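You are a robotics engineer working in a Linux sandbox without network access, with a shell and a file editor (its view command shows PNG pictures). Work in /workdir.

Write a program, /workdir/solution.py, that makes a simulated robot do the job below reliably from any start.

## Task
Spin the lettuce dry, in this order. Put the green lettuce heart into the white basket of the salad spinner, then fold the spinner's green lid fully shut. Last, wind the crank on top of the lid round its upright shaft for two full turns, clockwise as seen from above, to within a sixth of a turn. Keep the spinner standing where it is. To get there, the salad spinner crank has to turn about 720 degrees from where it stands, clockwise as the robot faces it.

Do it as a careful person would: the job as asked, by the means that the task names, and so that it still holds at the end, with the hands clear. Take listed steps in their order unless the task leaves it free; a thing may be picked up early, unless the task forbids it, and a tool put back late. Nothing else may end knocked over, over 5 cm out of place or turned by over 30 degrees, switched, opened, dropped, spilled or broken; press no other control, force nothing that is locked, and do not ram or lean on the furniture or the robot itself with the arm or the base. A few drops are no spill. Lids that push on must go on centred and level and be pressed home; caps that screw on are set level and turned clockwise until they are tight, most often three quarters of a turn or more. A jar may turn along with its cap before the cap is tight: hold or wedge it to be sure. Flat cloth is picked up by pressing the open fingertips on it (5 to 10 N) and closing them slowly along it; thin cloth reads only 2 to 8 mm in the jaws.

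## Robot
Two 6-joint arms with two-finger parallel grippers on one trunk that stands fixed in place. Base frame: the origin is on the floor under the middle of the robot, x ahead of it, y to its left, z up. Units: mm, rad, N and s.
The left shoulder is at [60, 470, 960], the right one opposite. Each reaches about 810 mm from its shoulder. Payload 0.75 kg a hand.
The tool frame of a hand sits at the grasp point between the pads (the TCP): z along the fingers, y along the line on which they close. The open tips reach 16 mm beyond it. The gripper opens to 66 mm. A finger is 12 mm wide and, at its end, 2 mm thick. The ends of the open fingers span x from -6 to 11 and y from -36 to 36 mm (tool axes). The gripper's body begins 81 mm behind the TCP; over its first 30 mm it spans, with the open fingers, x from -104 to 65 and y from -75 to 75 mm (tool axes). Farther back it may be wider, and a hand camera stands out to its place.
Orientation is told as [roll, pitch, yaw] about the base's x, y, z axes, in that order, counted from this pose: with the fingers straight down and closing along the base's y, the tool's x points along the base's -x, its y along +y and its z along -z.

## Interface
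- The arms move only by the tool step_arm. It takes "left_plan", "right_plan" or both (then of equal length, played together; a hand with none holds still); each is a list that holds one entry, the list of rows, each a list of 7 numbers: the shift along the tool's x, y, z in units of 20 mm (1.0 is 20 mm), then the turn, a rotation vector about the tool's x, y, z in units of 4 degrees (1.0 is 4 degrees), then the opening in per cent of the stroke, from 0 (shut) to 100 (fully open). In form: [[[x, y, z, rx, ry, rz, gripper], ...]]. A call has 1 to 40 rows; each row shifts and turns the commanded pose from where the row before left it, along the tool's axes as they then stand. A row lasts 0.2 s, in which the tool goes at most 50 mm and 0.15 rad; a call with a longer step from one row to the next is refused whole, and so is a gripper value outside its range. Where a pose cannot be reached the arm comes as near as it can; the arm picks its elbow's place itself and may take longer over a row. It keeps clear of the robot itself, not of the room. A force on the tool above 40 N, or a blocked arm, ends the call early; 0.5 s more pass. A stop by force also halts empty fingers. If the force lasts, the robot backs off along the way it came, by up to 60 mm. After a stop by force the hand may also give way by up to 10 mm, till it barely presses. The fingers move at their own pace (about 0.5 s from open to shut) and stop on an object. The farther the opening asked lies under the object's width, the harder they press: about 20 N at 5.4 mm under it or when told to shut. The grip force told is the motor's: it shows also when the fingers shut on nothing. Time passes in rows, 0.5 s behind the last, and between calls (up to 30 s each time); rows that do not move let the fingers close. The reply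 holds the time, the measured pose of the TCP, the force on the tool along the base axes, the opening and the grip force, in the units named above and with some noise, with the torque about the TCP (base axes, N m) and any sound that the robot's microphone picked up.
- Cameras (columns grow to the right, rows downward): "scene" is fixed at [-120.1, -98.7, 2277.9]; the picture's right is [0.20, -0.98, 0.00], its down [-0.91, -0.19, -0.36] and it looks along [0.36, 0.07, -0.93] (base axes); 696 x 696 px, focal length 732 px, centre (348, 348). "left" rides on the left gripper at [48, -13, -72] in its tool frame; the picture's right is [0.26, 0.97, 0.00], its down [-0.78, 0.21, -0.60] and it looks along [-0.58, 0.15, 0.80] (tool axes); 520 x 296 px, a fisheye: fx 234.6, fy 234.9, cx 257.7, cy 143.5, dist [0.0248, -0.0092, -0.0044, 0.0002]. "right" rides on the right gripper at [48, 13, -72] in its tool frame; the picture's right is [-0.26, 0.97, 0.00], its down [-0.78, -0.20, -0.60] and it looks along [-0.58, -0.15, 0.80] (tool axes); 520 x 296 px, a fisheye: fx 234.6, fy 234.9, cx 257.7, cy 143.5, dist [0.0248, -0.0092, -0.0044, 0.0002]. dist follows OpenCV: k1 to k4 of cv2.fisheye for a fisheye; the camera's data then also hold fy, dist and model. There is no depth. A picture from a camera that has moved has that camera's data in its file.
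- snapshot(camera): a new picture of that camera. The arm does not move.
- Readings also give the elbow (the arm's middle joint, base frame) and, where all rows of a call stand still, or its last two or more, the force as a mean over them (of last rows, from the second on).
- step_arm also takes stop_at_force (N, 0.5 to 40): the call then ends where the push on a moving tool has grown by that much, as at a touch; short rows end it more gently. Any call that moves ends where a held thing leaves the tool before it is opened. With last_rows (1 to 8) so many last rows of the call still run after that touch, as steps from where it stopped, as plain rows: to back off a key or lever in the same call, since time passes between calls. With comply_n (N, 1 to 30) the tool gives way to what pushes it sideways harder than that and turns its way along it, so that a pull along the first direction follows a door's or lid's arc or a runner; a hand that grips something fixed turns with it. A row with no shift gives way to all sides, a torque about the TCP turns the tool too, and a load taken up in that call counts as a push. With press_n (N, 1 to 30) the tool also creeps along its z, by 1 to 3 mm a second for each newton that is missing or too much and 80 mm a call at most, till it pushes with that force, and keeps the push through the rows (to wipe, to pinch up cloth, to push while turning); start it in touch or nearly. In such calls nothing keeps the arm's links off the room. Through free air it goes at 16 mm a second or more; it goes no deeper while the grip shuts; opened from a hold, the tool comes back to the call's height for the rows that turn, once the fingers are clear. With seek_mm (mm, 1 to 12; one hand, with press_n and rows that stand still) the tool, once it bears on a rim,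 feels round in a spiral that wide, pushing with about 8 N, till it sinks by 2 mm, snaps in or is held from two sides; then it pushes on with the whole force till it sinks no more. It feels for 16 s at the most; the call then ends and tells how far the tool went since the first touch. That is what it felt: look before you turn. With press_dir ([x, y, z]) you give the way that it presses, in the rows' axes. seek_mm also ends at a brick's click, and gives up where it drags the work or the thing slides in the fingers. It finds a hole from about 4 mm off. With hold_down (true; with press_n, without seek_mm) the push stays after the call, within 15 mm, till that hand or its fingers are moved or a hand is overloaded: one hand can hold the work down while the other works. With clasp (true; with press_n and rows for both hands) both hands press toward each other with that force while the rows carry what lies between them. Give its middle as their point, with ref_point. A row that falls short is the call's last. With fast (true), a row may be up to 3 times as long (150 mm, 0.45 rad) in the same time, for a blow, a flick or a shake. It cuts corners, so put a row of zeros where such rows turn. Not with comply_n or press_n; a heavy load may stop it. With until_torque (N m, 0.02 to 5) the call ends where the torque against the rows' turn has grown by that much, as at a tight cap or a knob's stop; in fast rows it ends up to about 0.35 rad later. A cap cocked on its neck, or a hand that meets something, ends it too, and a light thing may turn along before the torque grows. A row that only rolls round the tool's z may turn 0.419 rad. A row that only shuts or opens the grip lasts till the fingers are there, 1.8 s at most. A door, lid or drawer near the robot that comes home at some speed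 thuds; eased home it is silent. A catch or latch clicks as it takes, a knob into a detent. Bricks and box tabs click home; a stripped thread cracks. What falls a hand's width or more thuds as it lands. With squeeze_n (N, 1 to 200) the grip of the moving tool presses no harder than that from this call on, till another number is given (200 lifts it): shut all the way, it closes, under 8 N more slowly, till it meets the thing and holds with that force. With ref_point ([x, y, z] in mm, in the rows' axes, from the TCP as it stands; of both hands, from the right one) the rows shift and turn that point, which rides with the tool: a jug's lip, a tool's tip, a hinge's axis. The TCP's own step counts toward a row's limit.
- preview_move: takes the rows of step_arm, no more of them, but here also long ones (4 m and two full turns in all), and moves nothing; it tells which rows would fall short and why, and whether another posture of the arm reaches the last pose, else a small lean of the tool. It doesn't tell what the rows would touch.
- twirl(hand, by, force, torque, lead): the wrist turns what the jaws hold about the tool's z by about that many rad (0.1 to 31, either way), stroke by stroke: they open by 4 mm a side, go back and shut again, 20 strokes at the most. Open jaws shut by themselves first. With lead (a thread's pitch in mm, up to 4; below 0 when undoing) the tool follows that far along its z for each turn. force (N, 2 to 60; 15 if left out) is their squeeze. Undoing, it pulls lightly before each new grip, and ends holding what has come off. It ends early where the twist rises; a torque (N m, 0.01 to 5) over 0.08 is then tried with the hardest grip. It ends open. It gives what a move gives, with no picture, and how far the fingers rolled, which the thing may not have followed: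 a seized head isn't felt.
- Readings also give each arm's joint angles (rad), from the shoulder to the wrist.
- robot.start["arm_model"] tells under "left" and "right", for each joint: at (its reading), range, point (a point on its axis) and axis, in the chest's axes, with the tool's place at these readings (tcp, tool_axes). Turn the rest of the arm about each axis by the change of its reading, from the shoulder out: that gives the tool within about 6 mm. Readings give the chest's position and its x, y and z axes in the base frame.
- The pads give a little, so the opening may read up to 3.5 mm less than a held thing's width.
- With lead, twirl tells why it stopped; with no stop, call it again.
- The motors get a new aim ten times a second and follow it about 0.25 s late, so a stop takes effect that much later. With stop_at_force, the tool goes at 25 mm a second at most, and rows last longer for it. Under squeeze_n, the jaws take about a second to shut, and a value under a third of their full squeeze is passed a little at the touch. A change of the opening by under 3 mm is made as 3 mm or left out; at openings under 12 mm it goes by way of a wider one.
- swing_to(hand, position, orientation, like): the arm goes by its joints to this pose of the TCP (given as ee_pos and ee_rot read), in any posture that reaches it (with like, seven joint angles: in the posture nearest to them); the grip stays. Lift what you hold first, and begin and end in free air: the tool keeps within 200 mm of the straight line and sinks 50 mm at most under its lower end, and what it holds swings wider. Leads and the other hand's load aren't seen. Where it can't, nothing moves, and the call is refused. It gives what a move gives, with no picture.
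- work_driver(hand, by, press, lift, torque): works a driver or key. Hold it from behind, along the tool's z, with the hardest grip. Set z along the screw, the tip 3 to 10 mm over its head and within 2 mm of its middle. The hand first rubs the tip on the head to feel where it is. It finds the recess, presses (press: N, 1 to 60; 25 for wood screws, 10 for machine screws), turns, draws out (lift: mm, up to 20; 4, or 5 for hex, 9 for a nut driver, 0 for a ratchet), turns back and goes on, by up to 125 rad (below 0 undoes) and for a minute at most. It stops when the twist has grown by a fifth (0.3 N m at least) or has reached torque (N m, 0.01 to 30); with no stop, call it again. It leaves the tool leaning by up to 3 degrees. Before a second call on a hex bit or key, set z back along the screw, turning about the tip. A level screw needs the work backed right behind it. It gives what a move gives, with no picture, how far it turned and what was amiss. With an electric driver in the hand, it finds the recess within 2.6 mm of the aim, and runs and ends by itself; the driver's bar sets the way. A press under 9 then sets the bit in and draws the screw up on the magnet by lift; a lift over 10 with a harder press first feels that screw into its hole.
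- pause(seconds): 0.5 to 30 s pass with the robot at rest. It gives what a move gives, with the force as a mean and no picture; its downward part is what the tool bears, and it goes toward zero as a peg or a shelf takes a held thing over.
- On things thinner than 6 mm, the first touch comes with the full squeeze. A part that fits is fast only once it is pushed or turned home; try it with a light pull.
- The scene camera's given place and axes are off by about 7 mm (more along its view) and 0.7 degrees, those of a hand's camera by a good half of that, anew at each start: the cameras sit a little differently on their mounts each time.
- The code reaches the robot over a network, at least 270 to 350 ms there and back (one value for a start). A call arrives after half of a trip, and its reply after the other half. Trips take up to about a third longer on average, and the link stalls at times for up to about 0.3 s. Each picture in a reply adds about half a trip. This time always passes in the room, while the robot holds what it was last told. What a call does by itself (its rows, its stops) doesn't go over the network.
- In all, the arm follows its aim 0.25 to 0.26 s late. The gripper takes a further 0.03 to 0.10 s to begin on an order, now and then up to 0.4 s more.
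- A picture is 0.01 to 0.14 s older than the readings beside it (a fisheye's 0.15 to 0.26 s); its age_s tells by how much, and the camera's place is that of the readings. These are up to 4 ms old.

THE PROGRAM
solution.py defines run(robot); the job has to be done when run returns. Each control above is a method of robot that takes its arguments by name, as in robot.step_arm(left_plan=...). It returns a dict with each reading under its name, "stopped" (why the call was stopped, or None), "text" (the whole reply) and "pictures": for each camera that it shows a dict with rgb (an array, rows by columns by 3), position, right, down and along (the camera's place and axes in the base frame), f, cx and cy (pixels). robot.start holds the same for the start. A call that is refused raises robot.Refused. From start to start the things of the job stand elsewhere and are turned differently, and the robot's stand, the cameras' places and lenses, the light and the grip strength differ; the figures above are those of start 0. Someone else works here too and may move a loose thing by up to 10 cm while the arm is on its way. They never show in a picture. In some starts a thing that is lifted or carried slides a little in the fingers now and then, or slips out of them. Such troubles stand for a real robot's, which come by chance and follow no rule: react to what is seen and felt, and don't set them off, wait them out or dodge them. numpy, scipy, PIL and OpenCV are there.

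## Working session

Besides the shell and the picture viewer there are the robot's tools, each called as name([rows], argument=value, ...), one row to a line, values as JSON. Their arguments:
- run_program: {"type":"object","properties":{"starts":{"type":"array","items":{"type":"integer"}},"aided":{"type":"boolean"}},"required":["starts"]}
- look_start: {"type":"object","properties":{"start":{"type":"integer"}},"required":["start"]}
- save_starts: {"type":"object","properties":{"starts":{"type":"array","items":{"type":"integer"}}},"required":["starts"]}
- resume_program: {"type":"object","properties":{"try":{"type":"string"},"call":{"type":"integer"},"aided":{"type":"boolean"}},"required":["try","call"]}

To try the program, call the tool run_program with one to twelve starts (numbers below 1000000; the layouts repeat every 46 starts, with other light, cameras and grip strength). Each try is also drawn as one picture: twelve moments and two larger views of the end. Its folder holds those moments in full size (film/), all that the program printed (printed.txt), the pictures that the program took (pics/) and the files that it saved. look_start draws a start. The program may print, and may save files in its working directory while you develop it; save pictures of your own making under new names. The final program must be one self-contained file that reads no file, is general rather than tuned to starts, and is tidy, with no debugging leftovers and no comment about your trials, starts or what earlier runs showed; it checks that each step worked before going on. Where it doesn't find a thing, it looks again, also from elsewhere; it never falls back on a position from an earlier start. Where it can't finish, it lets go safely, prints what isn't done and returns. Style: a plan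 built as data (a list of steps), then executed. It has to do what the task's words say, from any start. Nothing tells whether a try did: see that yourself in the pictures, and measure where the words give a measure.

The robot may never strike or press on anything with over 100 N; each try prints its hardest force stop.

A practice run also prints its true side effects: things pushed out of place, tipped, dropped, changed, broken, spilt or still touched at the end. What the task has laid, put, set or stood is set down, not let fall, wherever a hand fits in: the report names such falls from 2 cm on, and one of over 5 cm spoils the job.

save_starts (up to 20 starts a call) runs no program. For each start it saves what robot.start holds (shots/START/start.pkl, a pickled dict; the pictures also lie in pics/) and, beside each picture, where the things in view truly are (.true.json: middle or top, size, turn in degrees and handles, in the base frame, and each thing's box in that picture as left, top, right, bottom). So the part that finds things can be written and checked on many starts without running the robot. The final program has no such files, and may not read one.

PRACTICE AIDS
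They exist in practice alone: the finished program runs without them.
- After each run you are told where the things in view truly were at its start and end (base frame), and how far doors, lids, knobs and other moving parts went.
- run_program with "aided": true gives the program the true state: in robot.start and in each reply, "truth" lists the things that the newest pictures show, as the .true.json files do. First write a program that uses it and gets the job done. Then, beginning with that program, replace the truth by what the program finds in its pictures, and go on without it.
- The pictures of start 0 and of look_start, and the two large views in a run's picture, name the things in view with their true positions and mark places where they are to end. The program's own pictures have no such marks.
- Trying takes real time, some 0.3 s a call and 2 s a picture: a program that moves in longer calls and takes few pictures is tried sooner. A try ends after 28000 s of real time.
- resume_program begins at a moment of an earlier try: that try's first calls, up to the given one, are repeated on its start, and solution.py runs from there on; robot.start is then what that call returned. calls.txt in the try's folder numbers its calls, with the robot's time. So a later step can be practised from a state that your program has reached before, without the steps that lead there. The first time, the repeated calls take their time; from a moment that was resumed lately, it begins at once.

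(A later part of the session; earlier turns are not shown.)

```bash
cd /workdir && ls && wc -l src/*.py && cat src/e_job.py
```

```text
dev
pics
runs
shots
solution.py
src
start0
  231 src/a_geometry.py
  358 src/b_vision.py
  230 src/c_arm.py
  234 src/d_choose.py
  538 src/e_job.py
 1591 total
from d_choose import *  # BUILD-DROP


# ---------------------------------------------------------------- the steps

LETTUCE_SQUEEZE, LID_SQUEEZE = 5.0, 10.0
# A ball that holds the spinner wherever it may stand.
OVER_TABLE = np.array([(450.0, 0.0, 700.0, 470.0)])
# From how many postures a hand first measures the spinner, and the clearance it wants in the basket.
POSTURES, ROOM_WANTED = 3, 15.0
# The lid's angles on its way down, and how far off that way a lid that jams keeps the hand.
FOLD, JAMMED = np.radians(np.r_[94, 92, 89:7:-3, 6, 4.5]), 22.0
# How far the aim lies under a hand that presses firmly, and how far a lid that is ajar holds the hand up.
FIRM_PRESS, AJAR = 11.0, 10.0
TURNS, TURNS_WITHIN, MOST_LOOKS = -4 * np.pi, np.radians(22), 24
# How far the hand trails its aim in winding, and the score of a knob that shows beyond doubt.
TRAIL, PLAIN = 10.0, 0.85


def lettuce_balls(middle, way):
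    """The lettuce as three balls along a direction."""
    return np.c_[middle + np.outer([-1, 0, 1], way) * (LETTUCE_HALF - LETTUCE_R), [LETTUCE_R] * 3]


def held_balls(pose, lettuce):
    """The lettuce in the tool frame of a hand that has shut on it at this pose."""
    way = circle(1, 0, lettuce.heading) @ pose.axes * [1, 0, 1]
    return lettuce_balls((lettuce.middle - pose.tcp) @ pose.axes * [1, 0, 1], unit(way))


TAKEN_BALLS = lettuce_balls(TAKE_SHORT * UP, UP)


class Job:
    """What is known of the room and of the work so far, and the steps that act on it."""

    def __init__(self, robot):
        self.robot = robot
        self.arms = [Arm(robot, "left"), Arm(robot, "right")]
        self.spinner = self.found_at = self.lettuce = self.picker = self.placer = None
        self.lettuce_is_in = self.lid_is_shut = False
        self.doubt = np.diag(np.r_[FOUND, ARM_DOUBT, ARM_DOUBT] ** 2)
        self.way_out = {}
        self.crank_start, self.wound = None, 0.0

    # -- helpers

    def other(self, arm):
        return self.arms[self.arms[0] is arm]

    def holder(self):
        return next((arm for arm in self.arms if len(arm.load)), None)

    def travel(self, arm, pose):
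        arm.travel(pose, self.spinner, self.other(arm).bulk())

    def park(self, arm):
        if length(arm.target.tcp - arm.home.tcp) > 30:
            self.travel(arm, arm.home)

    def withdraw(self, arm):
        """Open the fingers, unless they carry the lettuce, and leave by the way that was noted."""
        if arm.side in self.way_out:
            opening, shift = self.way_out.pop(arm.side)
            if not len(arm.load):
                arm.grip(opening)
            arm.reach(arm.target.shifted(shift))

    def check_load(self, arm):
        if arm.gap < 12:
            raise Trouble("the lettuce is not in the fingers")

    def scene(self):
        return View(self.robot.snapshot(camera="scene")["pictures"]["scene"])

    def table_views(self):
        """Views of the table: the scene camera's, then each free hand's from a few places."""
        yield self.scene()
        for x, y in ((400, 0), (400, 250), (620, 0), (620, 250), (400, 450)):
            for arm in self.arms[::-1]:
                if not len(arm.load):
                    middle = xyz(x, y * np.sign(arm.shoulder[1]), TABLE_Z)
                    balls = np.r_[self.other(arm).bulk(), NO_BALLS if self.spinner else OVER_TABLE]
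                    points = middle + circle(150, 0, np.arange(12) * np.pi / 6)
                    view = choose_view(arm, self.spinner, points, 480, balls)
                    if np.isfinite(view.score):
                        arm.opening = STROKE
                        self.travel(arm, view.pose)
                        yield arm.look()
                        self.park(arm)

    def spinner_in(self, view):
        """The spinner as a view shows it, lid open or shut, or None."""
        fits = []
        for lid in (LID_OPEN, 0.0):
            guess = search_spinner(view, lid)
            if lid == 0 and self.spinner is not None:
                guess = replace(guess, yaw=self.spinner.yaw, crank=self.spinner.crank)
            if isinstance(view, HandView):
                fit = fit_by_hand(view, guess, np.diag(np.r_[SEARCHED, ARM_DOUBT] ** 2))
            else:
                fit = fit_spinner(view, guess, np.diag(SEARCHED ** 2), 10)
            if fit.lid_share > 0.4 and (lid == 0 or fit.bowl_share > 0.45) and fit.count > 45:
                fits.append(fit)
        best = max(fits, key=lambda fit: fit.count, default=None)
        return best and replace(best.spinner, at=best.spinner.at * [1, 1, 0])

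    def find_spinner(self):
        self.clear_hands()
        for view in self.table_views():
            spinner = self.spinner_in(view)
            if spinner:
                self.spinner, self.found_at = spinner, spinner.at
                self.doubt[:4] = self.doubt[:, :4] = 0
                self.unsettle(FOUND if spinner.lid else FOLDED)
                return
        raise Trouble("no spinner in sight")

    def unsettle(self, doubt):
        self.doubt[:4, :4] += np.diag(doubt ** 2)

    def observe(self, arm, least):
        """Take a picture by hand and learn from it where the spinner is and how the arms err (a Kalman filter).

        Gives the view, or None where fewer than the least points of the spinner's outline fit.
        """
        own = np.r_[:4, 4 + len(ARM_DOUBT) * self.arms.index(arm) + np.arange(len(ARM_DOUBT))]
        block = np.ix_(own, own)
        self.doubt[own[4:], own[4:]] += ARM_DRIFT ** 2
        fit = fit_by_hand(arm.look(), self.spinner, self.doubt[block])
        print("  seen", arm.side, fit.change[:3].round(1), np.degrees(fit.change[3]).round(1), np.round(fit[2:5], 2), round(fit.surprise), "dq", np.degrees(fit.view.error[:6]).round(1), fit.view.error[6:9].round(1))  # DEV
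        if fit.count < least or max(fit.lid_share, fit.bowl_share) < 0.45 or fit.surprise > 70:
            return None
        change = self.doubt[:, own] @ np.linalg.solve(self.doubt[block], fit.change)
        known = np.linalg.inv(self.doubt)
        known[block] += fit.information
        self.spinner, self.doubt = fit.spinner, np.linalg.inv(known)
        for each, part in zip(self.arms, np.split(change[4:], 2)):
            each.error = each.error + part
        return fit.view

    def measure_spinner(self, arm, near=None):
        """Look at the whole spinner with an empty hand's camera; the first time from several unlike postures."""
        arm.opening = STROKE
        for _ in range(max(1, POSTURES - len(arm.postures))):
            spinner, angles = self.spinner, np.arange(16) * np.pi / 8
            points = spinner.lid_points(np.r_[circle(LID_R + 15, 0, angles), [[0, BAR_Y - 15, 0]] * 4])
            if spinner.lid:
                points = np.r_[points, spinner.body_points(circle(BOWL_R + 15, BOWL_TOP, angles))]
            else:
                points = np.r_[points, spinner.lid_points(circle(CRANK_R + 20, KNOB_TOP, angles))]
            choice = choose_view(arm, spinner, points, 380 if spinner.lid else 260, self.other(arm).bulk(), near,
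                                 spinner.lid == 0, arm.postures if len(arm.postures) < POSTURES else ())
            self.travel(arm, best_of([choice], "a look at the spinner").pose)
            view = self.observe(arm, 60 if spinner.lid else 40)
            if view is None:
                raise Trouble("the spinner is not where it was seen")
            arm.postures.append(view.joints)
        return view

    def check_spinner(self, arm):
        """A last look from close by: takes up small errors, and notices a spinner that has been moved."""
        if self.observe(arm, 20) is None:
            fit = fit_spinner(self.scene(), self.spinner, np.diag(SEARCHED ** 2), 20)
            if fit.count < 45 or length(fit.change[:2]) > 30:
                raise Trouble("the spinner is not where it was seen")

    def watch_spinner(self):
        """Before a hand goes near it unseeing: notice a spinner that has been moved since it was found."""
        spinner = self.spinner_in(self.scene())
        if spinner and length(spinner.at - self.found_at) > 15:
            self.spinner = spinner
            raise Trouble("the spinner has been moved")

    def see_crank(self, view, least=0.5):
        """Find the knob and bring the count of the crank's turn up to date. Tells whether the knob showed."""
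        angle, score = crank_angle(view, self.spinner)
        print("  crank", np.degrees(angle).round(), round(score, 2))  # DEV
        if score < least:
            return False
        self.spinner = replace(self.spinner, crank=angle)
        if self.crank_start is None:
            self.crank_start = angle
        self.wound += wrapped(angle - self.crank_start - self.wound)
        print("  wound", np.degrees(self.wound).round(), round(score, 2))  # DEV
        return True

    def measure_crank(self, arm):
        if not self.see_crank(self.measure_spinner(arm)):
            raise Trouble("the crank's knob is not in sight")

    def in_basket(self, view):
        level = FLOOR_Z + LETTUCE_R
        return spot_lettuce(view, self.spinner, level, xyz(*self.spinner.at[:2], level), FLOOR_R + 10) is not None

    def pinch(self, arm, part, pose):
        """Go in from the stand-off and take hold of the lid's handle or of the knob.

        Where a fingertip lands on the lid itself, the hand tries again farther out. Gives how far from
        the pose the fingers have taken hold.
        """
        pinch = PINCHES[part]
        outward = self.spinner.lid_frame()[1] @ pinch.outward
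        arm.reach(pose.back(28))
        self.way_out[arm.side] = pinch.come, -PINCH_STANDOFF * pose.axes[:, 2]
        for shift in np.outer([0, 4, 8], outward):
            arm.reach(pose.shifted(shift), 8)
            gap = arm.grip(0, LID_SQUEEZE)
            print("  pinch", gap, (arm.pose.tcp - pose.tcp).round(1))  # DEV
            if pinch.least < gap < pinch.most:
                break
            arm.grip(pinch.come)
            if gap <= pinch.least:
                break
        if arm.opening:
            raise Trouble(f"the fingers missed the {part}")
        del self.way_out[arm.side]
        if pinch.fold:
            arm.grip(pinch.fold)
            return shift
        miss = arm.pose.tcp - arm.target.tcp
        arm.trim = arm.trim - miss / 2
        return shift + miss

    def ease_down(self, arm, hold):
        """Take the lid along its arc till it is nearly shut. The hold gives the hand's pose for an angle."""
        for lids in np.array_split(FOLD, 6):
            if "click" in arm.heard:
                return
            arm.play([hold(lid) for lid in lids])
            miss = arm.target.tcp - arm.pose.tcp
            print("  fold", np.degrees(lids[-1]).round(), -miss.round(1), arm.gap)  # DEV
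            if length(miss) > JAMMED:
                raise Trouble("the lid does not follow the hand")
            arm.trim = np.clip(0.5 * (arm.trim + miss), -25, 25)

    def press_home(self, arm, shut):
        """Push the lid down in small steps. Tells whether its catch clicks or it bears the hand at the shut height."""
        for press in range(0, 29, 4):
            if "click" in arm.heard:
                break
            if press and arm.pose.tcp[2] > arm.target.tcp[2] + FIRM_PRESS:
                return arm.pose.tcp[2] < shut.tcp[2] + AJAR
            arm.line(shut.shifted(-press * UP), 3)
            print("  shut", arm.heard, press, (arm.pose.tcp - shut.tcp).round(1), arm.gap)  # DEV
        return "click" in arm.heard

    def let_go(self, arm, part):
        """Draw the opened fingers off the lid and feel that they are empty; if not, put it back and try beside."""
        held = arm.pose
        for aside in (0, 3, -3):
            arm.opening = PINCHES[part].go
            arm.play([held.shifted(aside * held.axes[:, 1])] * 3)
            arm.reach(arm.target.back(LET_GO_BACK))
            print("  let go", aside)  # DEV
            if arm.grip(0) < PINCHES[part].least:
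                return
            arm.reach(held)
        arm.grip(PINCHES[part].go)
        raise Stuck("the lid hangs on the fingers")

    def lower(self, arm, pose, way_up):
        """Take the lettuce down to a pose, let go of it there and rise again."""
        self.way_out[arm.side] = RELEASE_GAP, way_up
        arm.reach(pose.shifted(0.3 * way_up))
        arm.reach(pose, 8)
        arm.load = NO_BALLS
        self.withdraw(arm)

    # -- steps

    def find_lettuce(self):
        if self.lettuce_is_in or self.holder():
            return
        if self.spinner.lid == 0:
            raise Trouble("the lid is shut before the lettuce is in")
        for view in self.table_views():
            self.lettuce_is_in = self.in_basket(view)
            self.lettuce = spot_lettuce(view, self.spinner)
            if self.lettuce_is_in or self.lettuce:
                return
        raise Trouble("no lettuce in sight")

    def share_out(self):
        """Choose the hand that picks and the hand that sets down, and let them measure the spinner."""
        if self.lettuce_is_in:
            return
        self.picker = self.holder()
        if self.picker:
            load = self.picker.load
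        else:
            pick = best_of([choose_pick(arm, self.spinner, self.lettuce, ()) for arm in self.arms], "the lettuce")
            self.picker, load = pick.arm, held_balls(pick.pose, self.lettuce)
        self.placer, helper = self.picker, self.other(self.picker)
        room = choose_set_down(self.picker, self.spinner, load, ()).detail[1]
        if room < ROOM_WANTED and choose_set_down(helper, self.spinner, TAKEN_BALLS, ()).detail[1] > room + 5:
            self.placer = helper
        print("  room", round(room), self.picker.side, self.placer.side)  # DEV
        if self.placer is helper or self.holder():
            self.measure_spinner(helper)
            self.park(helper)
        if not self.holder():
            self.measure_spinner(self.picker)

    def pick_lettuce(self):
        if self.lettuce_is_in or self.holder():
            return
        arm = self.picker
        for height in [PICK_STANDOFF] * 4:
            grip = best_of([choose_pick(arm, self.spinner, self.lettuce, ())], "the lettuce").pose
            self.travel(arm, grip.back(height).shifted(20 * grip.axes[:, 0]))
            if self.follow_lettuce(arm, 160) < 20:
                break
        grip = best_of([choose_pick(arm, self.spinner, self.lettuce, ())], "the lettuce").pose
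        self.way_out[arm.side] = STROKE, 60 * UP
        arm.reach(grip.back(45))
        before = self.lettuce.middle
        if self.follow_lettuce(arm, 60) > 20:
            raise Trouble("the lettuce has moved")
        grip = grip.shifted(self.lettuce.middle - before)
        self.way_out[arm.side] = STROKE, 50 * UP - 50 * grip.axes[:, 2]
        arm.reach(grip, 10)
        arm.grip(0, LETTUCE_SQUEEZE)
        self.check_load(arm)
        arm.load = held_balls(arm.pose, self.lettuce)
        self.withdraw(arm)
        self.check_load(arm)

    def follow_lettuce(self, arm, within):
        """Find the lettuce again under the hand. Gives how far it lies from where it was expected."""
        seen = spot_lettuce(arm.look(), self.spinner, near=self.lettuce.middle, within=within)
        if seen is None:
            raise Trouble("the lettuce is not where it was seen")
        swing = abs(wrapped(2 * (seen.heading - self.lettuce.heading))) / 2
        moved = max(length(seen.middle - self.lettuce.middle), LETTUCE_HALF * swing)
        print("  lettuce", seen.middle.round(), np.degrees(seen.heading).round(), seen.size.round(), round(moved))  # DEV
        self.lettuce = seen
        return moved

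    def hand_over(self):
        if self.lettuce_is_in or self.holder() is self.placer:
            return
        self.watch_spinner()
        giver, taker = self.picker, self.placer
        choice = best_of([choose_handover(giver, taker, self.spinner)], "handing over")
        self.travel(giver, choice.detail)
        self.check_load(giver)
        middle = giver.pose.carry(giver.load)[1, :3]
        taker.opening = STROKE

        def take(back):
            return Pose(middle, choice.pose.axes).back(TAKE_SHORT + back)

        taker.travel(take(TAKE_STANDOFF), self.spinner, giver.bulk() - [0, 0, 0, 25])
        for back in (TAKE_STANDOFF, 55):
            self.way_out[taker.side] = STROKE, -80 * choice.pose.axes[:, 2]
            taker.reach(take(back))
            middle = held_middle(taker.look(), middle)
        taker.reach(take(0), 10)
        taker.grip(0, LETTUCE_SQUEEZE)
        if taker.gap < 12:
            raise Trouble("the second hand missed the lettuce")
        taker.load, giver.load = TAKEN_BALLS, NO_BALLS
        self.way_out[giver.side] = STROKE, -70 * choice.detail.axes[:, 2] + 15 * choice.pose.axes[:, 2]
        self.withdraw(giver)
        self.withdraw(taker)
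        self.check_load(taker)
        giver.travel(giver.home, self.spinner, taker.bulk() - [0, 0, 0, 25])

    def set_lettuce_down(self):
        if self.lettuce_is_in:
            return
        self.watch_spinner()
        arm, planned = self.placer, self.spinner
        choice = best_of([choose_set_down(arm, planned, arm.load, self.other(arm).bulk())], "the basket")
        above, room = choice.detail
        if room < 0:
            raise Trouble("no room for the hand in the basket")
        self.travel(arm, above)
        arm.reach(above)
        self.check_load(arm)
        self.check_spinner(arm)
        self.lower(arm, choice.pose.shifted(self.spinner.at - planned.at), above.tcp - choice.pose.tcp)
        arm.opening = STROKE
        floor = self.spinner.body_points(circle(FLOOR_R, FLOOR_Z, np.arange(12) * np.pi / 6))
        view = choose_view(arm, self.spinner, floor, 330, self.other(arm).bulk(), from_above=True)
        self.travel(arm, best_of([view], "a look into the basket").pose)
        self.lettuce_is_in = self.in_basket(arm.look())
        if not self.lettuce_is_in:
            raise Trouble("the lettuce does not show in the basket")

    def fold_lid(self):
        """Ease the lid down by its handle or by the knob, and press it until its catch clicks."""
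        opened = self.spinner.lid
        if opened == 0 and (self.lid_is_shut or any("click" in arm.heard for arm in self.arms)):
            return
        choice = best_of([choose_lid_hold(arm, self.spinner, part) for arm in self.arms for part in PINCHES], "the lid")
        arm, (part, _) = choice.arm, choice.detail
        print("  lid", arm.side, part, round(choice.score))  # DEV
        self.park(self.other(arm))
        self.measure_spinner(arm, choice.pose)
        _, hold = best_of([choose_lid_hold(arm, self.spinner, part)], "the lid").detail
        arm.opening = PINCHES[part].come
        self.travel(arm, hold(self.spinner, opened).back(PINCH_STANDOFF))
        self.check_spinner(arm)
        if part == "crank" and not self.see_crank(arm.look()):
            raise Trouble("the crank's knob is not in sight")
        spinner = replace(self.spinner, at=self.spinner.at + self.pinch(arm, part, hold(self.spinner, opened)))
        arm.heard = ""
        try:
            if opened:
                self.ease_down(arm, lambda lid: hold(spinner, lid))
            self.lid_is_shut = self.press_home(arm, hold(spinner, 0))
        finally:
            self.spinner = replace(self.spinner, lid=0.0)
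            self.unsettle(FOLDED)
            self.let_go(arm, part)
        if not self.lid_is_shut:
            raise Trouble("the lid's catch has not taken")

    def wind_crank(self):
        arm = best_of([choose_winder(arm, self.spinner) for arm in self.arms], "the crank").arm
        self.park(self.other(arm))
        self.measure_crank(arm)
        for _ in range(MOST_LOOKS):
            if abs(TURNS - self.wound) < TURNS_WITHIN:
                return
            stroke = choose_stroke(arm, self.spinner, TURNS - self.wound, self.other(arm).bulk())
            stroke = best_of([stroke], "the crank")
            above = stroke.pose.back(PINCH_STANDOFF)
            if arm.pose.apart(above) > 55:
                self.travel(arm, above)
                view = self.observe(arm, 20)
                if view is None:
                    self.check_spinner(arm)
                else:
                    self.see_crank(view, PLAIN)
            else:
                self.push_knob_round(arm, *stroke.detail)
                view = self.observe(arm, 20)
                if view is None or not self.see_crank(view, PLAIN):
                    self.measure_crank(arm)
        raise Trouble("the crank does not follow the hand")

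    def push_knob_round(self, arm, by, flip):
        """One stroke. The fingers stand loosely round the knob, so that they cannot drag the spinner."""
        turned = np.linspace(0, by, int(abs(by) / 0.11) + 2)
        poses, start = knob_cage(arm, self.spinner, turned, flip), self.spinner.at
        gap = 34 + 34 * np.max(length(poses.axes[:, :2, 2]))
        lead = np.sign(by) * (gap / 2 - KNOB_R + TRAIL)
        arm.reach(poses.pick(0).back(40))
        self.way_out[arm.side] = STROKE, circle(-25, 70, bearing(arm, start))
        arm.reach(poses.pick(0), 10)
        arm.grip(gap)
        self.wound += by / 2
        print("  stroke", np.degrees(by).round(), flip, round(gap))  # DEV
        for part in np.array_split(turned[1:], len(turned) // 9 + 1):
            poses = knob_cage(arm, self.spinner, part, flip, lead)
            arm.play([poses.pick(index) for index in range(len(part))])
            self.unsettle(WOUND)
            self.observe(arm, 15)
            if length(self.spinner.at - start) > 18:
                break
        self.withdraw(arm)

    def clear_hands(self):
        for arm in self.arms:
            self.park(arm)

    def back_off(self):
        """After trouble: leave what the hands are at, and forget a load that is no longer there."""
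        for arm in self.arms:
            try:
                if len(arm.load) and arm.grip(0) < 12:
                    arm.load = NO_BALLS
                self.withdraw(arm)
            except Trouble as trouble:
                print(f"backing off: {trouble}")

    def give_up(self):
        """Lay the lettuce back where it was, if a hand still holds it, and take the hands clear."""
        arm = self.holder()
        try:
            if arm:
                place = xyz(*self.lettuce.middle[:2], TABLE_Z)
                choice = choose_set_down(arm, self.spinner, arm.load, self.other(arm).bulk(), place)
                choice = best_of([choice], "the table")
                self.travel(arm, choice.detail[0])
                self.lower(arm, choice.pose, choice.detail[0].tcp - choice.pose.tcp)
            self.clear_hands()
        except Trouble as trouble:
            print(f"giving up: {trouble}")


# ---------------------------------------------------------------- the plan

Step = namedtuple("Step", "name act again_from")
LOOK = "find the spinner"
PLAN = [
    Step(LOOK, Job.find_spinner, LOOK),
    Step("find the lettuce", Job.find_lettuce, LOOK),
    Step("share out the work between the hands", Job.share_out, LOOK),
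    Step("pick up the lettuce", Job.pick_lettuce, LOOK),
    Step("pass the lettuce to the hand that fits into the basket", Job.hand_over, LOOK),
    Step("set the lettuce down in the basket", Job.set_lettuce_down, LOOK),
    Step("fold the lid shut", Job.fold_lid, LOOK),
    Step("wind the crank two turns clockwise", Job.wind_crank, LOOK),
    Step("take the hands clear", Job.clear_hands, "take the hands clear"),
]
TRIES = 6


def run(robot):
    job = Job(robot)
    names = [step.name for step in PLAN]
    failures = dict.fromkeys(names, 0)
    index = 0
    while index < len(PLAN):
        step = PLAN[index]
        try:
            print("STEP", step.name)  # DEV
            step.act(job)
            index += 1
        except Stuck as stuck:
            print(f"{step.name}: {stuck}")
            break
        except (Trouble, robot.Refused, np.linalg.LinAlgError) as trouble:
            print(f"{step.name}: {trouble}")
            job.back_off()
            failures[step.name] += 1
            if failures[step.name] == TRIES:
                job.give_up()
                break
            index = names.index(step.again_from)
    if index < len(PLAN):
        print("Not done: " + "; ".join(names[index:]))
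    else:
        print("Done: the lettuce is in the basket, the lid is shut and the crank has made two turns.")
```

```bash
cd /workdir && cat src/d_choose.py && cat src/c_arm.py
```

```text
from c_arm import *  # BUILD-DROP


# ---------------------------------------------------------------- choosing hand poses

GRIP_DEPTH, PICK_STANDOFF, RELEASE_GAP = 5.0, 100.0, 60.0
TAKE_SHORT, TAKE_STANDOFF = 8.0, 120.0
PINCH_STANDOFF, LET_GO_BACK, MOST_LEAN, OVER_CLUTTER = 75.0, 55.0, 1.15, 72.0
CAGE_Z, LONGEST_STROKE = 46.0, np.radians(250)
# How far the TCP stays short of a part, the openings to come, to fold and to go with, the gaps that hold
# the part, and the way from the lid out to it. The handle is left play to slide between the fingers.
Pinch = namedtuple("Pinch", "short come fold go least most outward")
PINCHES = {"handle": Pinch(4.0, 31.0, 15.0, 21.0, 4.0, 16.0, (0, -1, 0)),
           "crank": Pinch(-3.0, 60.0, 0.0, 50.0, 14.0, 34.0, (0, 0, 1))}
Choice = namedtuple("Choice", "score arm pose detail")


def best_of(choices, what):
    best = max(choices, key=lambda choice: choice.score)
    if not np.isfinite(best.score):
        raise Trouble(f"no arm pose for {what}")
    return best


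def search(judge, low, high, count=3000):
    """Seek the numbers between low and high that judge scores best. Gives the score and the numbers."""
    rng = np.random.default_rng(1)
    low, high = np.array(low, float), np.array(high, float)
    tries = rng.uniform(low, high, (count, len(low)))
    for spread in (0.1, 0.05, 0.025, 0):
        scores = judge(*tries.T)
        order = np.argsort(-scores)[:12]
        score, best = scores[order[0]], tries[order]
        nearby = np.repeat(best, 40, 0) + rng.normal(size=(480, len(low))) * spread * (high - low)
        tries = np.r_[best, nearby.clip(low, high)]
    return score, best[0]


def bearing(arm, point):
    way = point - arm.shoulder
    return np.arctan2(way[..., 1], way[..., 0])


def flipped(value):
    """No turn or half a turn about the fingers, by the sign of a searched number."""
    return turn(2, np.pi * (value > 0))


def lowest(axes, balls):
    """The height of the lowest point of balls that ride on a tool, from its TCP."""
    return np.min(axes[..., 2, :] @ balls[:, :3].T - balls[:, 3], -1)


def choose_view(arm, spinner, points, distance, balls, near=None, from_above=False, unlike=()):
    """A pose from which the hand's camera shows the points, from about the distance, unlike some postures."""
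    middle = points.mean(0)
    usual = arm.joints(arm.pose if near is None else near)

    def poses(toward, tilt, yaw, left, down, far):
        axes = leaning(bearing(arm, middle) + toward, tilt, bearing(arm, middle) + yaw)
        way = arm.eye.rays(arm.eye.middle + np.stack([left, down], -1))
        return Pose(middle - rotated(axes, arm.eye.position + way * (far * distance)[..., None]), axes)

    def judge(*numbers):
        pose = poses(*numbers)
        room = arm.room(pose, arm.shape(STROKE), spinner, (), balls)
        free = (room > 35) & (too_low(pose.tcp - 40 * UP) == 0)
        shown = np.zeros(len(room))
        local = (points - pose.tcp[free, None]) @ pose.axes[free]
        shown[free] = arm.eye.shows(arm.eye.pixels(local)).mean(-1)
        slant = length(unit(pose.tcp + rotated(pose.axes, arm.eye.position) - middle)[:, :2])
        score = (100 * shown + np.minimum(room, 70) / 3 - 20 * numbers[-1] - 8 * arm.strain(pose)
                 - 4 * length(arm.joints(pose) - usual) - 100 * from_above * slant ** 2)
        if len(unlike):
            apart = np.minimum(np.abs(arm.joints(pose)[:, None] - unlike), [0.4, 0.4, 0.5, 0.8, 0.6, 2.0])
            score += 10 * apart.sum(-1).min(-1)
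        return np.where(free, score, -np.inf)

    score, numbers = search(judge, (-1.5, 0, -np.pi, -50, -90, 0.9), (1.5, 1.3, np.pi, 50, 20, 1.6), 1500)
    return Choice(score, arm, poses(*numbers), None)


def choose_pick(arm, spinner, lettuce, balls):
    """A grip across the lettuce, as upright as reach and room allow."""
    def poses(toward, tilt, skew, flip):
        axes = leaning(toward, tilt, lettuce.heading + skew) @ flipped(flip)
        lift = 20 * np.abs(axes[..., 2, 1])
        return Pose(lettuce.middle - axes[..., 2] * (GRIP_DEPTH + lift)[..., None], axes)

    def judge(toward, tilt, skew, flip):
        pose = poses(toward, tilt, skew, flip)
        shape = arm.shape(STROKE)
        room = np.min([arm.room(pose.back(by), shape, spinner, ("table",), balls) for by in (0, 50, PICK_STANDOFF)], 0)
        room = np.minimum(room, arm.room(pose, arm.shape(STROKE, tips=False), None))
        return (np.minimum(room, 28) - 14 * tilt - 50 * np.abs(pose.axes[:, 2, 1]) - 40 * skew ** 2
                - 10 * arm.strain(pose) - 2 * length(arm.joints(pose) - arm.joints(arm.pose)))

    score, numbers = search(judge, (-np.pi, 0, -0.6, -1), (np.pi, 1.05, 0.6, 1), 6000)
    return Choice(score, arm, poses(*numbers), None)


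def choose_set_down(arm, spinner, load, balls, floor=None):
    """A pose that rests the load on a floor, by default the basket's.

    The detail is the pose above it, from which the hand goes in, and the hand's clearance on that way.
    """
    floor = spinner.at + FLOOR_Z * UP if floor is None else floor
    hand, shape = arm.shape(RELEASE_GAP), arm.shape(RELEASE_GAP, load=load)

    def poses(toward, tilt, yaw, x, y, drop, slant):
        axes = leaning(bearing(arm, floor) + toward, tilt, yaw)
        middle = rotated(axes, load[:, :3].mean(0))
        tcp = floor + xyz(x - middle[..., 0], y - middle[..., 1], drop - lowest(axes, load))
        way = UP * (1 - slant)[..., None] - axes[..., 2] * slant[..., None]
        return Pose(tcp, axes), way / way[..., 2:] * (BOWL_TOP - FLOOR_Z + 35)

    def judge(*numbers):
        pose, way = poses(*numbers)
        room = np.full(len(way), np.inf)
        for share in (0, 1, 0.15, 0.3, 0.5, 0.75):
            left = room > -20
            here = arm.room(pose.shifted(way * share).pick(left), shape, spinner, ("table",), balls)
            room[left] = np.minimum(room[left], here)
        _, tilt, _, x, y, drop, _ = numbers
        height = pose.tcp[:, 2] - floor[2]
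        fall = height + rotated(pose.axes, load[:, :3].mean(0))[:, 2] - LETTUCE_R
        scrape = np.maximum(3 - height - lowest(pose.axes, hand), 0)
        strain = np.maximum(arm.strain(pose), arm.strain(pose.shifted(way)))
        return np.minimum(room, 24) - 0.4 * fall - 0.5 * drop - 3 * tilt - (x ** 2 + y ** 2) / 400 - 8 * strain - scrape

    score, numbers = search(judge, (-1.8, 0, -np.pi, -26, -26, 2, 0), (1.8, 1.0, np.pi, 26, 26, 12, 1), 5000)
    pose, way = poses(*numbers)
    room = arm.room(pose.shifted(np.outer([0, 0.25, 0.5], way)), hand, spinner, ("table",))
    return Choice(score, arm, pose, (pose.shifted(way), room.min()))


def choose_handover(giver, taker, spinner):
    """Poses for both hands: the taker's fingers come along the lettuce, across the giver's fingers."""
    def poses(x, y, z, toward, tilt, yaw, side, pitch, flip):
        middle, axes = xyz(x, y, z), leaning(toward, tilt, yaw)
        facing = axes @ flipped(side) @ turn(1, -np.pi / 2 - pitch) @ turn(2, np.pi / 2) @ flipped(flip)
        return Pose(middle - rotated(axes, giver.load[:, :3].mean(0)), axes), Pose(middle, facing).back(TAKE_SHORT)

    def judge(*numbers):
        give, take = poses(*numbers)
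        room = np.full(len(give.tcp), np.inf)
        for arm, pose in ((giver, give), (taker, take), (taker, take.back(TAKE_STANDOFF)), (giver, give.back(70))):
            left = room > 0
            room[left] = np.minimum(room[left], arm.room(pose.pick(left), arm.shape(STROKE), spinner))
        left = room > 0
        ours, theirs = (arm_balls(arm.shoulder, arm.joints(pose.pick(left)), gripper_balls(arm.eye.position[1]))
                        for arm, pose in ((giver, give), (taker, take)))
        apart = length(ours[0][:, :, None] - theirs[0][:, None]) - ours[1][:, None] - theirs[1]
        room[left] = np.minimum(room[left], 1.5 * apart.min((1, 2), initial=np.inf))
        x, y, z, _, _, _, _, pitch, _ = numbers
        eye = take.back(60).tcp + rotated(take.axes, taker.eye.position)
        behind = eye[:, None] + unit(xyz(x, y, z) - eye)[:, None] * np.arange(160, 600, 40)[:, None]
        lid_behind = np.maximum(LID_R + 70 - length(behind - spinner.lid_frame()[0]).min(1), 0)
        return (np.minimum(room, 50) - (z - TABLE_Z) / 12 - np.abs(400 - x) / 8 - 15 * pitch - lid_behind / 3
                - 12 * (giver.strain(give) + taker.strain(take))
                - 3 * length(giver.joints(give) - giver.joints(giver.pose)))

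    score, numbers = search(judge, (280, -160, 880, -np.pi, 0, -np.pi, -1, 0.1, -1),
                            (560, 160, 1300, np.pi, 1.7, np.pi, 1, 0.5, 1), 60000)
    return Choice(score, taker, *poses(*numbers)[::-1])


def lid_hold(spinner, part, lid, roll, lean, flip):
    """The pose that pinches the lid's handle or the crank's knob, rolled round it and leant along it."""
    spinner = replace(spinner, lid=lid)
    rolled = turn(0, -np.pi / 2 - roll) if part == "handle" else turn(2, spinner.crank + roll) @ FINGERS_DOWN
    axes = spinner.lid_frame()[1] @ rolled @ turn(1, lean) @ flipped(flip)
    return Pose(spinner.bar() if part == "handle" else spinner.knob(), axes).back(PINCHES[part].short)


def choose_lid_hold(arm, spinner, part):
    """A hold that lasts from the open to the shut lid. The detail gives the pose for a spinner and angle.

    Fingers that cross the handle steeply reach into its loop and can wedge there, so that costs much.
    """
    def pose_at(spinner, lid, roll, last_roll, lean, more_lean, flip):
        done = 1 - lid / LID_OPEN
        return lid_hold(spinner, part, lid, roll + (last_roll - roll) * done, lean + more_lean * done, flip)

    def judge(*numbers):
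        roll, last_roll, lean, more_lean, _ = numbers = np.array(numbers)
        steepest = np.maximum(np.abs(lean), np.abs(lean + more_lean))
        score = -8 * (roll ** 2 + last_roll ** 2 + steepest ** 2) - 10 * np.abs(more_lean)
        score -= 25 * (np.maximum(np.abs(roll) - 0.6, 0) + np.maximum(last_roll - 0.85, 0))
        room, strain = np.where(steepest < MOST_LEAN, np.inf, -np.inf), np.zeros(len(roll))
        stages = [(lid, 0, 24) for lid in np.linspace(0, LID_OPEN, 9)[[0, 8, 4, 2, 6, 1, 3, 5, 7]]]
        for lid, back, gap in stages + [(LID_OPEN, 0, 50), (LID_OPEN, PINCH_STANDOFF, 50), (0, LET_GO_BACK, 24)]:
            left = room > -10
            pose = pose_at(spinner, lid, *numbers[:, left]).back(back)
            here = arm.room(pose, arm.shape(gap, tips=False), replace(spinner, lid=lid), (part,))
            room[left], strain[left] = np.minimum(room[left], here), np.maximum(strain[left], arm.strain(pose))
        shut = pose_at(spinner, 0, *numbers)
        height = shut.tcp[:, 2] + lowest(shut.axes, arm.shape(24)) - TABLE_Z
        return score + 1.5 * np.minimum(room, 22) - 5 * strain - np.maximum(OVER_CLUTTER - height, 0) / 5

    low, high = ((-1.1, -0.3), (0.9, 1.2)) if part == "handle" else ((-0.15, -0.15), (0.15, 0.15))
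    score, numbers = search(judge, (*low, -MOST_LEAN, -0.6, -1), (*high, MOST_LEAN, 0.6, 1), 6000)
    return Choice(score, arm, pose_at(spinner, LID_OPEN, *numbers), (part, lambda *now: pose_at(*now, *numbers)))


def knob_cage(arm, spinner, turned, flip, lead=0.0):
    """For turns of the crank, poses with a finger before and one behind the knob, as upright as reach allows."""
    crank = spinner.crank + turned
    tcp = spinner.lid_points(circle(CRANK_R, CAGE_Z, crank) + circle(lead, 0, crank + np.pi / 2))
    toward, tilts = bearing(arm, tcp), np.linspace(0, 0.85, 86)
    strain = arm.strain(Pose(tcp[:, None], leaning(toward[:, None], tilts, toward[:, None])))
    tilt = tilts[np.argmin(tilts + 1.5 * strain, 1)]
    return Pose(tcp, leaning(toward, tilt, spinner.yaw + crank) @ flipped(flip))


def choose_stroke(arm, spinner, by, balls):
    """The longest part of a turn of the crank that the wrist can follow. The detail is that turn and the flip."""
    turned = np.linspace(0, np.clip(by, -LONGEST_STROKE, LONGEST_STROKE), 50)
    choices = []
    for flip in (-1, 1):
        poses = knob_cage(arm, spinner, turned, flip, np.sign(by) * np.minimum(np.arange(50), 18))
        free = arm.room(poses, arm.shape(STROKE, tips=False), spinner, ("crank",), balls) > 0
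        count = np.argmin(np.r_[free, False])
        score = abs(turned[count - 1]) if count > 1 else -np.inf
        choices.append(Choice(score, arm, poses.pick(0), (turned[count - 1], flip)))
    return max(choices, key=lambda choice: choice.score)


def choose_winder(arm, spinner):
    """How well an arm reaches all round the crank."""
    poses = knob_cage(arm, spinner, np.arange(24) * np.pi / 12, 1)
    tilt, toward = np.arccos(np.clip(-poses.axes[:, 2, 2], -1, 1)), bearing(arm, poses.tcp)
    strain = arm.strain(Pose(poses.tcp, leaning(toward, tilt, toward)))
    return Choice(-np.max(tilt + strain) if strain.max() < 1 else -np.inf, arm, None, None)
from b_vision import *  # BUILD-DROP


# ---------------------------------------------------------------- moving

class Pose(namedtuple("Pose", "tcp axes")):
    """Place and axes of a tool, or arrays of them."""

    def back(self, by):
        return Pose(self.tcp - by * self.axes[..., 2], self.axes)

    def shifted(self, by):
        return Pose(self.tcp + by, self.axes)

    def pick(self, index):
        return Pose(self.tcp[index], self.axes[index])

    def apart(self, other):
        """How far it is to another pose, a turn counting as the way of a point 100 mm off."""
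        return length(other.tcp - self.tcp) + 100 * length(to_rotvec(self.axes.T @ other.axes))

    def toward(self, goal, step, swing=0.08):
        """Poses on the straight way to a goal, at most step mm and swing rad apart."""
        spin = to_rotvec(self.axes.T @ goal.axes)
        count = int(max(length(goal.tcp - self.tcp) / step, length(spin) / swing)) + 1
        return [Pose(self.tcp + (goal.tcp - self.tcp) * s, self.axes @ from_rotvec(spin * s))
                for s in np.arange(1, count + 1) / count]

    def carry(self, balls):
        """Balls that are given in the tool frame, in the base frame."""
        return np.c_[self.tcp + balls[:, :3] @ self.axes.T, balls[:, 3]]


class Arm:
    """One arm: its readings, what is known of their errors, the pose it was last told, and what it holds."""

    def __init__(self, robot, side):
        self.robot, self.side = robot, side
        start = robot.start
        self.shoulder = start["chest position"] + np.array(start["arm_model"][side]["point"][1]) @ start["chest axes"]
        self.error = np.zeros(len(ARM_DOUBT))
        self.postures, self.heard = [], ""
        self.note(start)
        self.home = self.read
        self.start_anew(True)
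        self.opening = STROKE
        self.load = NO_BALLS
        self.eye = View(start["pictures"][side])
        self.eye.position = (self.eye.position - self.read.tcp) @ self.read.axes
        self.eye.axes = self.read.axes.T @ self.eye.axes
        self.eye.blockers = self.eye.own(finger_balls(STROKE))

    def note(self, reply):
        axes = Rotation.from_euler("xyz", reply[self.side + "_ee_rot"]).as_matrix() @ FINGERS_DOWN
        self.read = Pose(np.array(reply[self.side + "_ee_pos"], float), axes)
        self.gap = reply[self.side + "_finger_gap"]
        self.readings = reply[self.side + "_joint angles"]
        self.heard += str(reply.get("heard") or "")

    @property
    def pose(self):
        """Where the hand truly is."""
        return self.posed(self.joints(self.read) + self.error[:6])

    def start_anew(self, aim_is_known):
        """Count rows from the pose that is read. The aim is what the motors are told, the target what is meant."""
        self.aim, self.target, self.aim_is_known = self.read, self.pose, aim_is_known
        self.trim, self.boost, self.wish = np.zeros(3), np.zeros(6), self.joints(self.read)

    def posed(self, q):
        return Pose(*arm_frames(self.shoulder, q)[2:])

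    def joints(self, pose):
        return arm_joints(self.shoulder, *pose)

    def shape(self, gap=None, tips=True, load=NO_BALLS):
        """The hand as balls in its tool frame."""
        fingers = finger_balls(self.opening if gap is None else gap, tips)
        return np.r_[gripper_balls(self.eye.position[1]), fingers, load]

    def bulk(self):
        """A few large balls round the arm as it stands, for the other arm to keep clear of."""
        hand = np.array([(0, 0, -10, 50), (-15, 0, -95, 108)])
        middles, radii = arm_balls(self.shoulder, self.joints(self.pose), hand)
        return np.c_[middles, radii][[0, 1, 2, 4, 6, 8, 10]]

    def room(self, pose, shape, spinner, skip=(), balls=()):
        """Clearance at each of the poses; minus infinity where the joints don't allow the pose."""
        q = self.joints(pose)
        allowed = joint_slack(q) > 0
        room = np.full(allowed.shape, -np.inf)
        room[allowed] = clearance(self.shoulder, q[allowed], shape, spinner, skip, balls)
        return room

    def strain(self, pose):
        """A cost that grows from 0 to 1 as a pose nears the joints' limits."""
        return np.clip(1 - joint_slack(self.joints(pose)) / 0.3, 0, 1) ** 2

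    def look(self):
        picture = self.robot.snapshot(camera=self.side)["pictures"][self.side]
        blockers = np.r_[finger_balls(self.gap), self.load + [0, 0, 0, 12]]
        return HandView(picture, self.shoulder, self.eye, blockers).corrected(self.error)

    def aim_for(self, pose):
        """What to tell the motors for a pose: less the errors of their readings, and ahead by their friction."""
        wish = self.joints(pose.shifted(self.trim)) - self.error[:6]
        weight = [0, SAG * length((arm_frames(self.shoulder, wish)[1] - self.shoulder)[:2]), 0, 0, 0, 0]
        self.boost = np.clip(self.boost + np.clip(4 * (wish - self.wish), -0.016, 0.016), -FRICTION - weight, FRICTION)
        self.target, self.wish = pose, wish
        return self.posed(wish + self.boost)

    def rows_to(self, pose):
        """The rows that take the aim on to a pose: one, unless the step is too long for a row."""
        rows = []
        for aim in self.aim.toward(self.aim_for(pose), 48, 0.145):
            rows.append(np.r_[(aim.tcp - self.aim.tcp) @ self.aim.axes / 20,
                              to_rotvec(self.aim.axes.T @ aim.axes) / np.radians(4),
                              100 * self.opening / STROKE].tolist())
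            self.aim = aim
        return rows

    def send(self, poses, options):
        """Run through the poses in as few calls as may be. Gives a fault, if any, and the poses from that call on."""
        rows = [(row, pose) for pose in poses for row in self.rows_to(pose)]
        for first in range(0, len(rows), 40):
            plan = {self.side + "_plan": [[row for row, _ in rows[first:first + 40]]]}
            try:
                reply = self.robot.step_arm(**plan, **options)
                self.note(reply)
                fault = reply["stopped"] or ("out of reach" if "out of reach" in reply["text"] else None)
            except self.robot.Refused as refusal:
                fault = f"move refused ({refusal})"
            if fault:
                return fault, [pose for _, pose in rows[first:]]
        return None, []

    def play(self, poses, **options):
        """Run through the poses, a row each. Raises Trouble where the arm stops or falls short.

        The friction of a stretched arm alone can read as 40 N: from such a stop it goes on, more slowly.
        """
        for _ in range(10):
            fault, poses = self.send(poses, options)
            if not fault:
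                return
            self.start_anew(False)
            if "force" not in fault or self.joints(self.pose)[2] > STRETCHED:
                break
            nearest = np.argmin([self.pose.apart(pose) for pose in poses[:40]])
            marks = [self.pose] + poses[nearest:]
            poses = [pose for start, goal in zip(marks, marks[1:]) for pose in start.toward(goal, 12)]
        raise Trouble(f"{self.side} arm: {fault}")

    def line(self, goal, step=15.0):
        self.play(self.target.toward(goal, step))

    def reach(self, goal, step=15.0):
        """Go straight to a pose and let the soft joints settle, then make up for their sag."""
        self.play(self.target.toward(goal, step) + [goal] * 3)
        miss = goal.tcp - self.pose.tcp
        if length(miss) > 2.5:
            self.trim = np.clip(self.trim + 0.8 * miss, -25, 25)
            self.play([goal] * 3)

    def grip(self, opening, squeeze=None):
        """Set the opening where the hand stands. Gives the gap that the fingers then have."""
        self.opening = float(np.clip(opening, 0, STROKE))
        self.play([self.target] * 2, **({} if squeeze is None else {"squeeze_n": squeeze}))
        return self.gap

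    def regain_aim(self):
        """After a stop, tell the arm its pose outright, so that rows count from a known pose again."""
        angles = Rotation.from_matrix(self.read.axes @ FINGERS_DOWN).as_euler("xyz")
        try:
            reply = self.robot.swing_to(hand=self.side, position=self.read.tcp.tolist(),
                                        orientation=angles.tolist(), like=list(self.readings))
        except self.robot.Refused:
            return
        self.start_anew(True)
        self.note(reply)

    def route(self, goal, spinner, balls):
        """A short joint path to the goal that keeps wide of everything: a curve bent by random search."""
        first, last = self.joints(self.target), self.joints(goal)
        shape = self.shape(max(self.gap, self.opening), load=self.load)
        rng = np.random.default_rng(0)

        def curves(bends, count):
            s = np.linspace(0, 1, count)[:, None]
            return first + s * (last - first) + 3 * s * (1 - s) * ((1 - s) * bends[:, :1] + s * bends[:, 1:])

        def judge(bends):
            q = curves(bends, 25)
            room = clearance(self.shoulder, q, shape, spinner, (), balls)
            tcp = arm_frames(self.shoulder, q)[2]
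            low = too_low(tcp)
            off_table = np.maximum(300 - tcp[..., 0], 0) * len(self.load)
            beyond = np.maximum(min(0, joint_slack(first)) - joint_slack(q), 0)
            stretch = 1000 * np.maximum(STRETCHED - q[..., 2], 0) ** 2
            near = np.maximum(60 - room, 0) ** 2 + 3 * np.maximum(25 - room, 0) ** 2
            way = np.sum(length(np.diff(tcp, axis=1)) / 4 + 15 * length(np.diff(q, axis=1)), 1)
            return np.mean(near + low + off_table / 2 + stretch, 1) + 3000 * beyond.max(1) + way, room

        best = np.zeros((2, 6))
        for spread in (0.8, 0.5, 0.3, 0.2, 0.1, 0.6, 0.3, 0.15):
            bends = best + spread * rng.normal(size=(80, 2, 6)) * rng.random((80, 1, 1)) * [0.7, 1, 1, 1, 1, 1]
            bends[0] = best
            cost, room = judge(bends)
            best, room = bends[np.argmin(cost)], room[np.argmin(cost)]
            if spread == 0.1 and room.min() > 25:
                break
        if room.min() < min(12, room[0] - 4, room[-1] - 4):
            raise Trouble(f"{self.side} arm: no free way")
        return curves(best[None], 400)[0]

    def travel(self, goal, spinner, balls=()):
        """Go to a pose through free air, with a gentle start and end."""
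        if not self.aim_is_known:
            self.regain_aim()
        q = self.route(goal, spinner, balls)
        path = self.posed(q)
        spin = length(to_rotvec(np.swapaxes(path.axes[:-1], 1, 2) @ path.axes[1:]))
        pace = np.max([length(np.diff(path.tcp, axis=0)) / 32, spin / 0.1, np.abs(np.diff(q, axis=0)).max(1) / 0.16], 0)
        done = np.r_[0, np.cumsum(pace)]
        speeds = np.ones(int(done[-1]) + 3)
        speeds[[0, -1]] = 0.4
        marks = np.searchsorted(done, np.cumsum(speeds) / speeds.sum() * done[-1]).clip(0, len(q) - 1)
        leave = [self.target] if self.trim.any() else []
        self.trim = np.zeros(3)
        self.play(leave + [path.pick(mark) for mark in marks[:-1]] + [goal])
```

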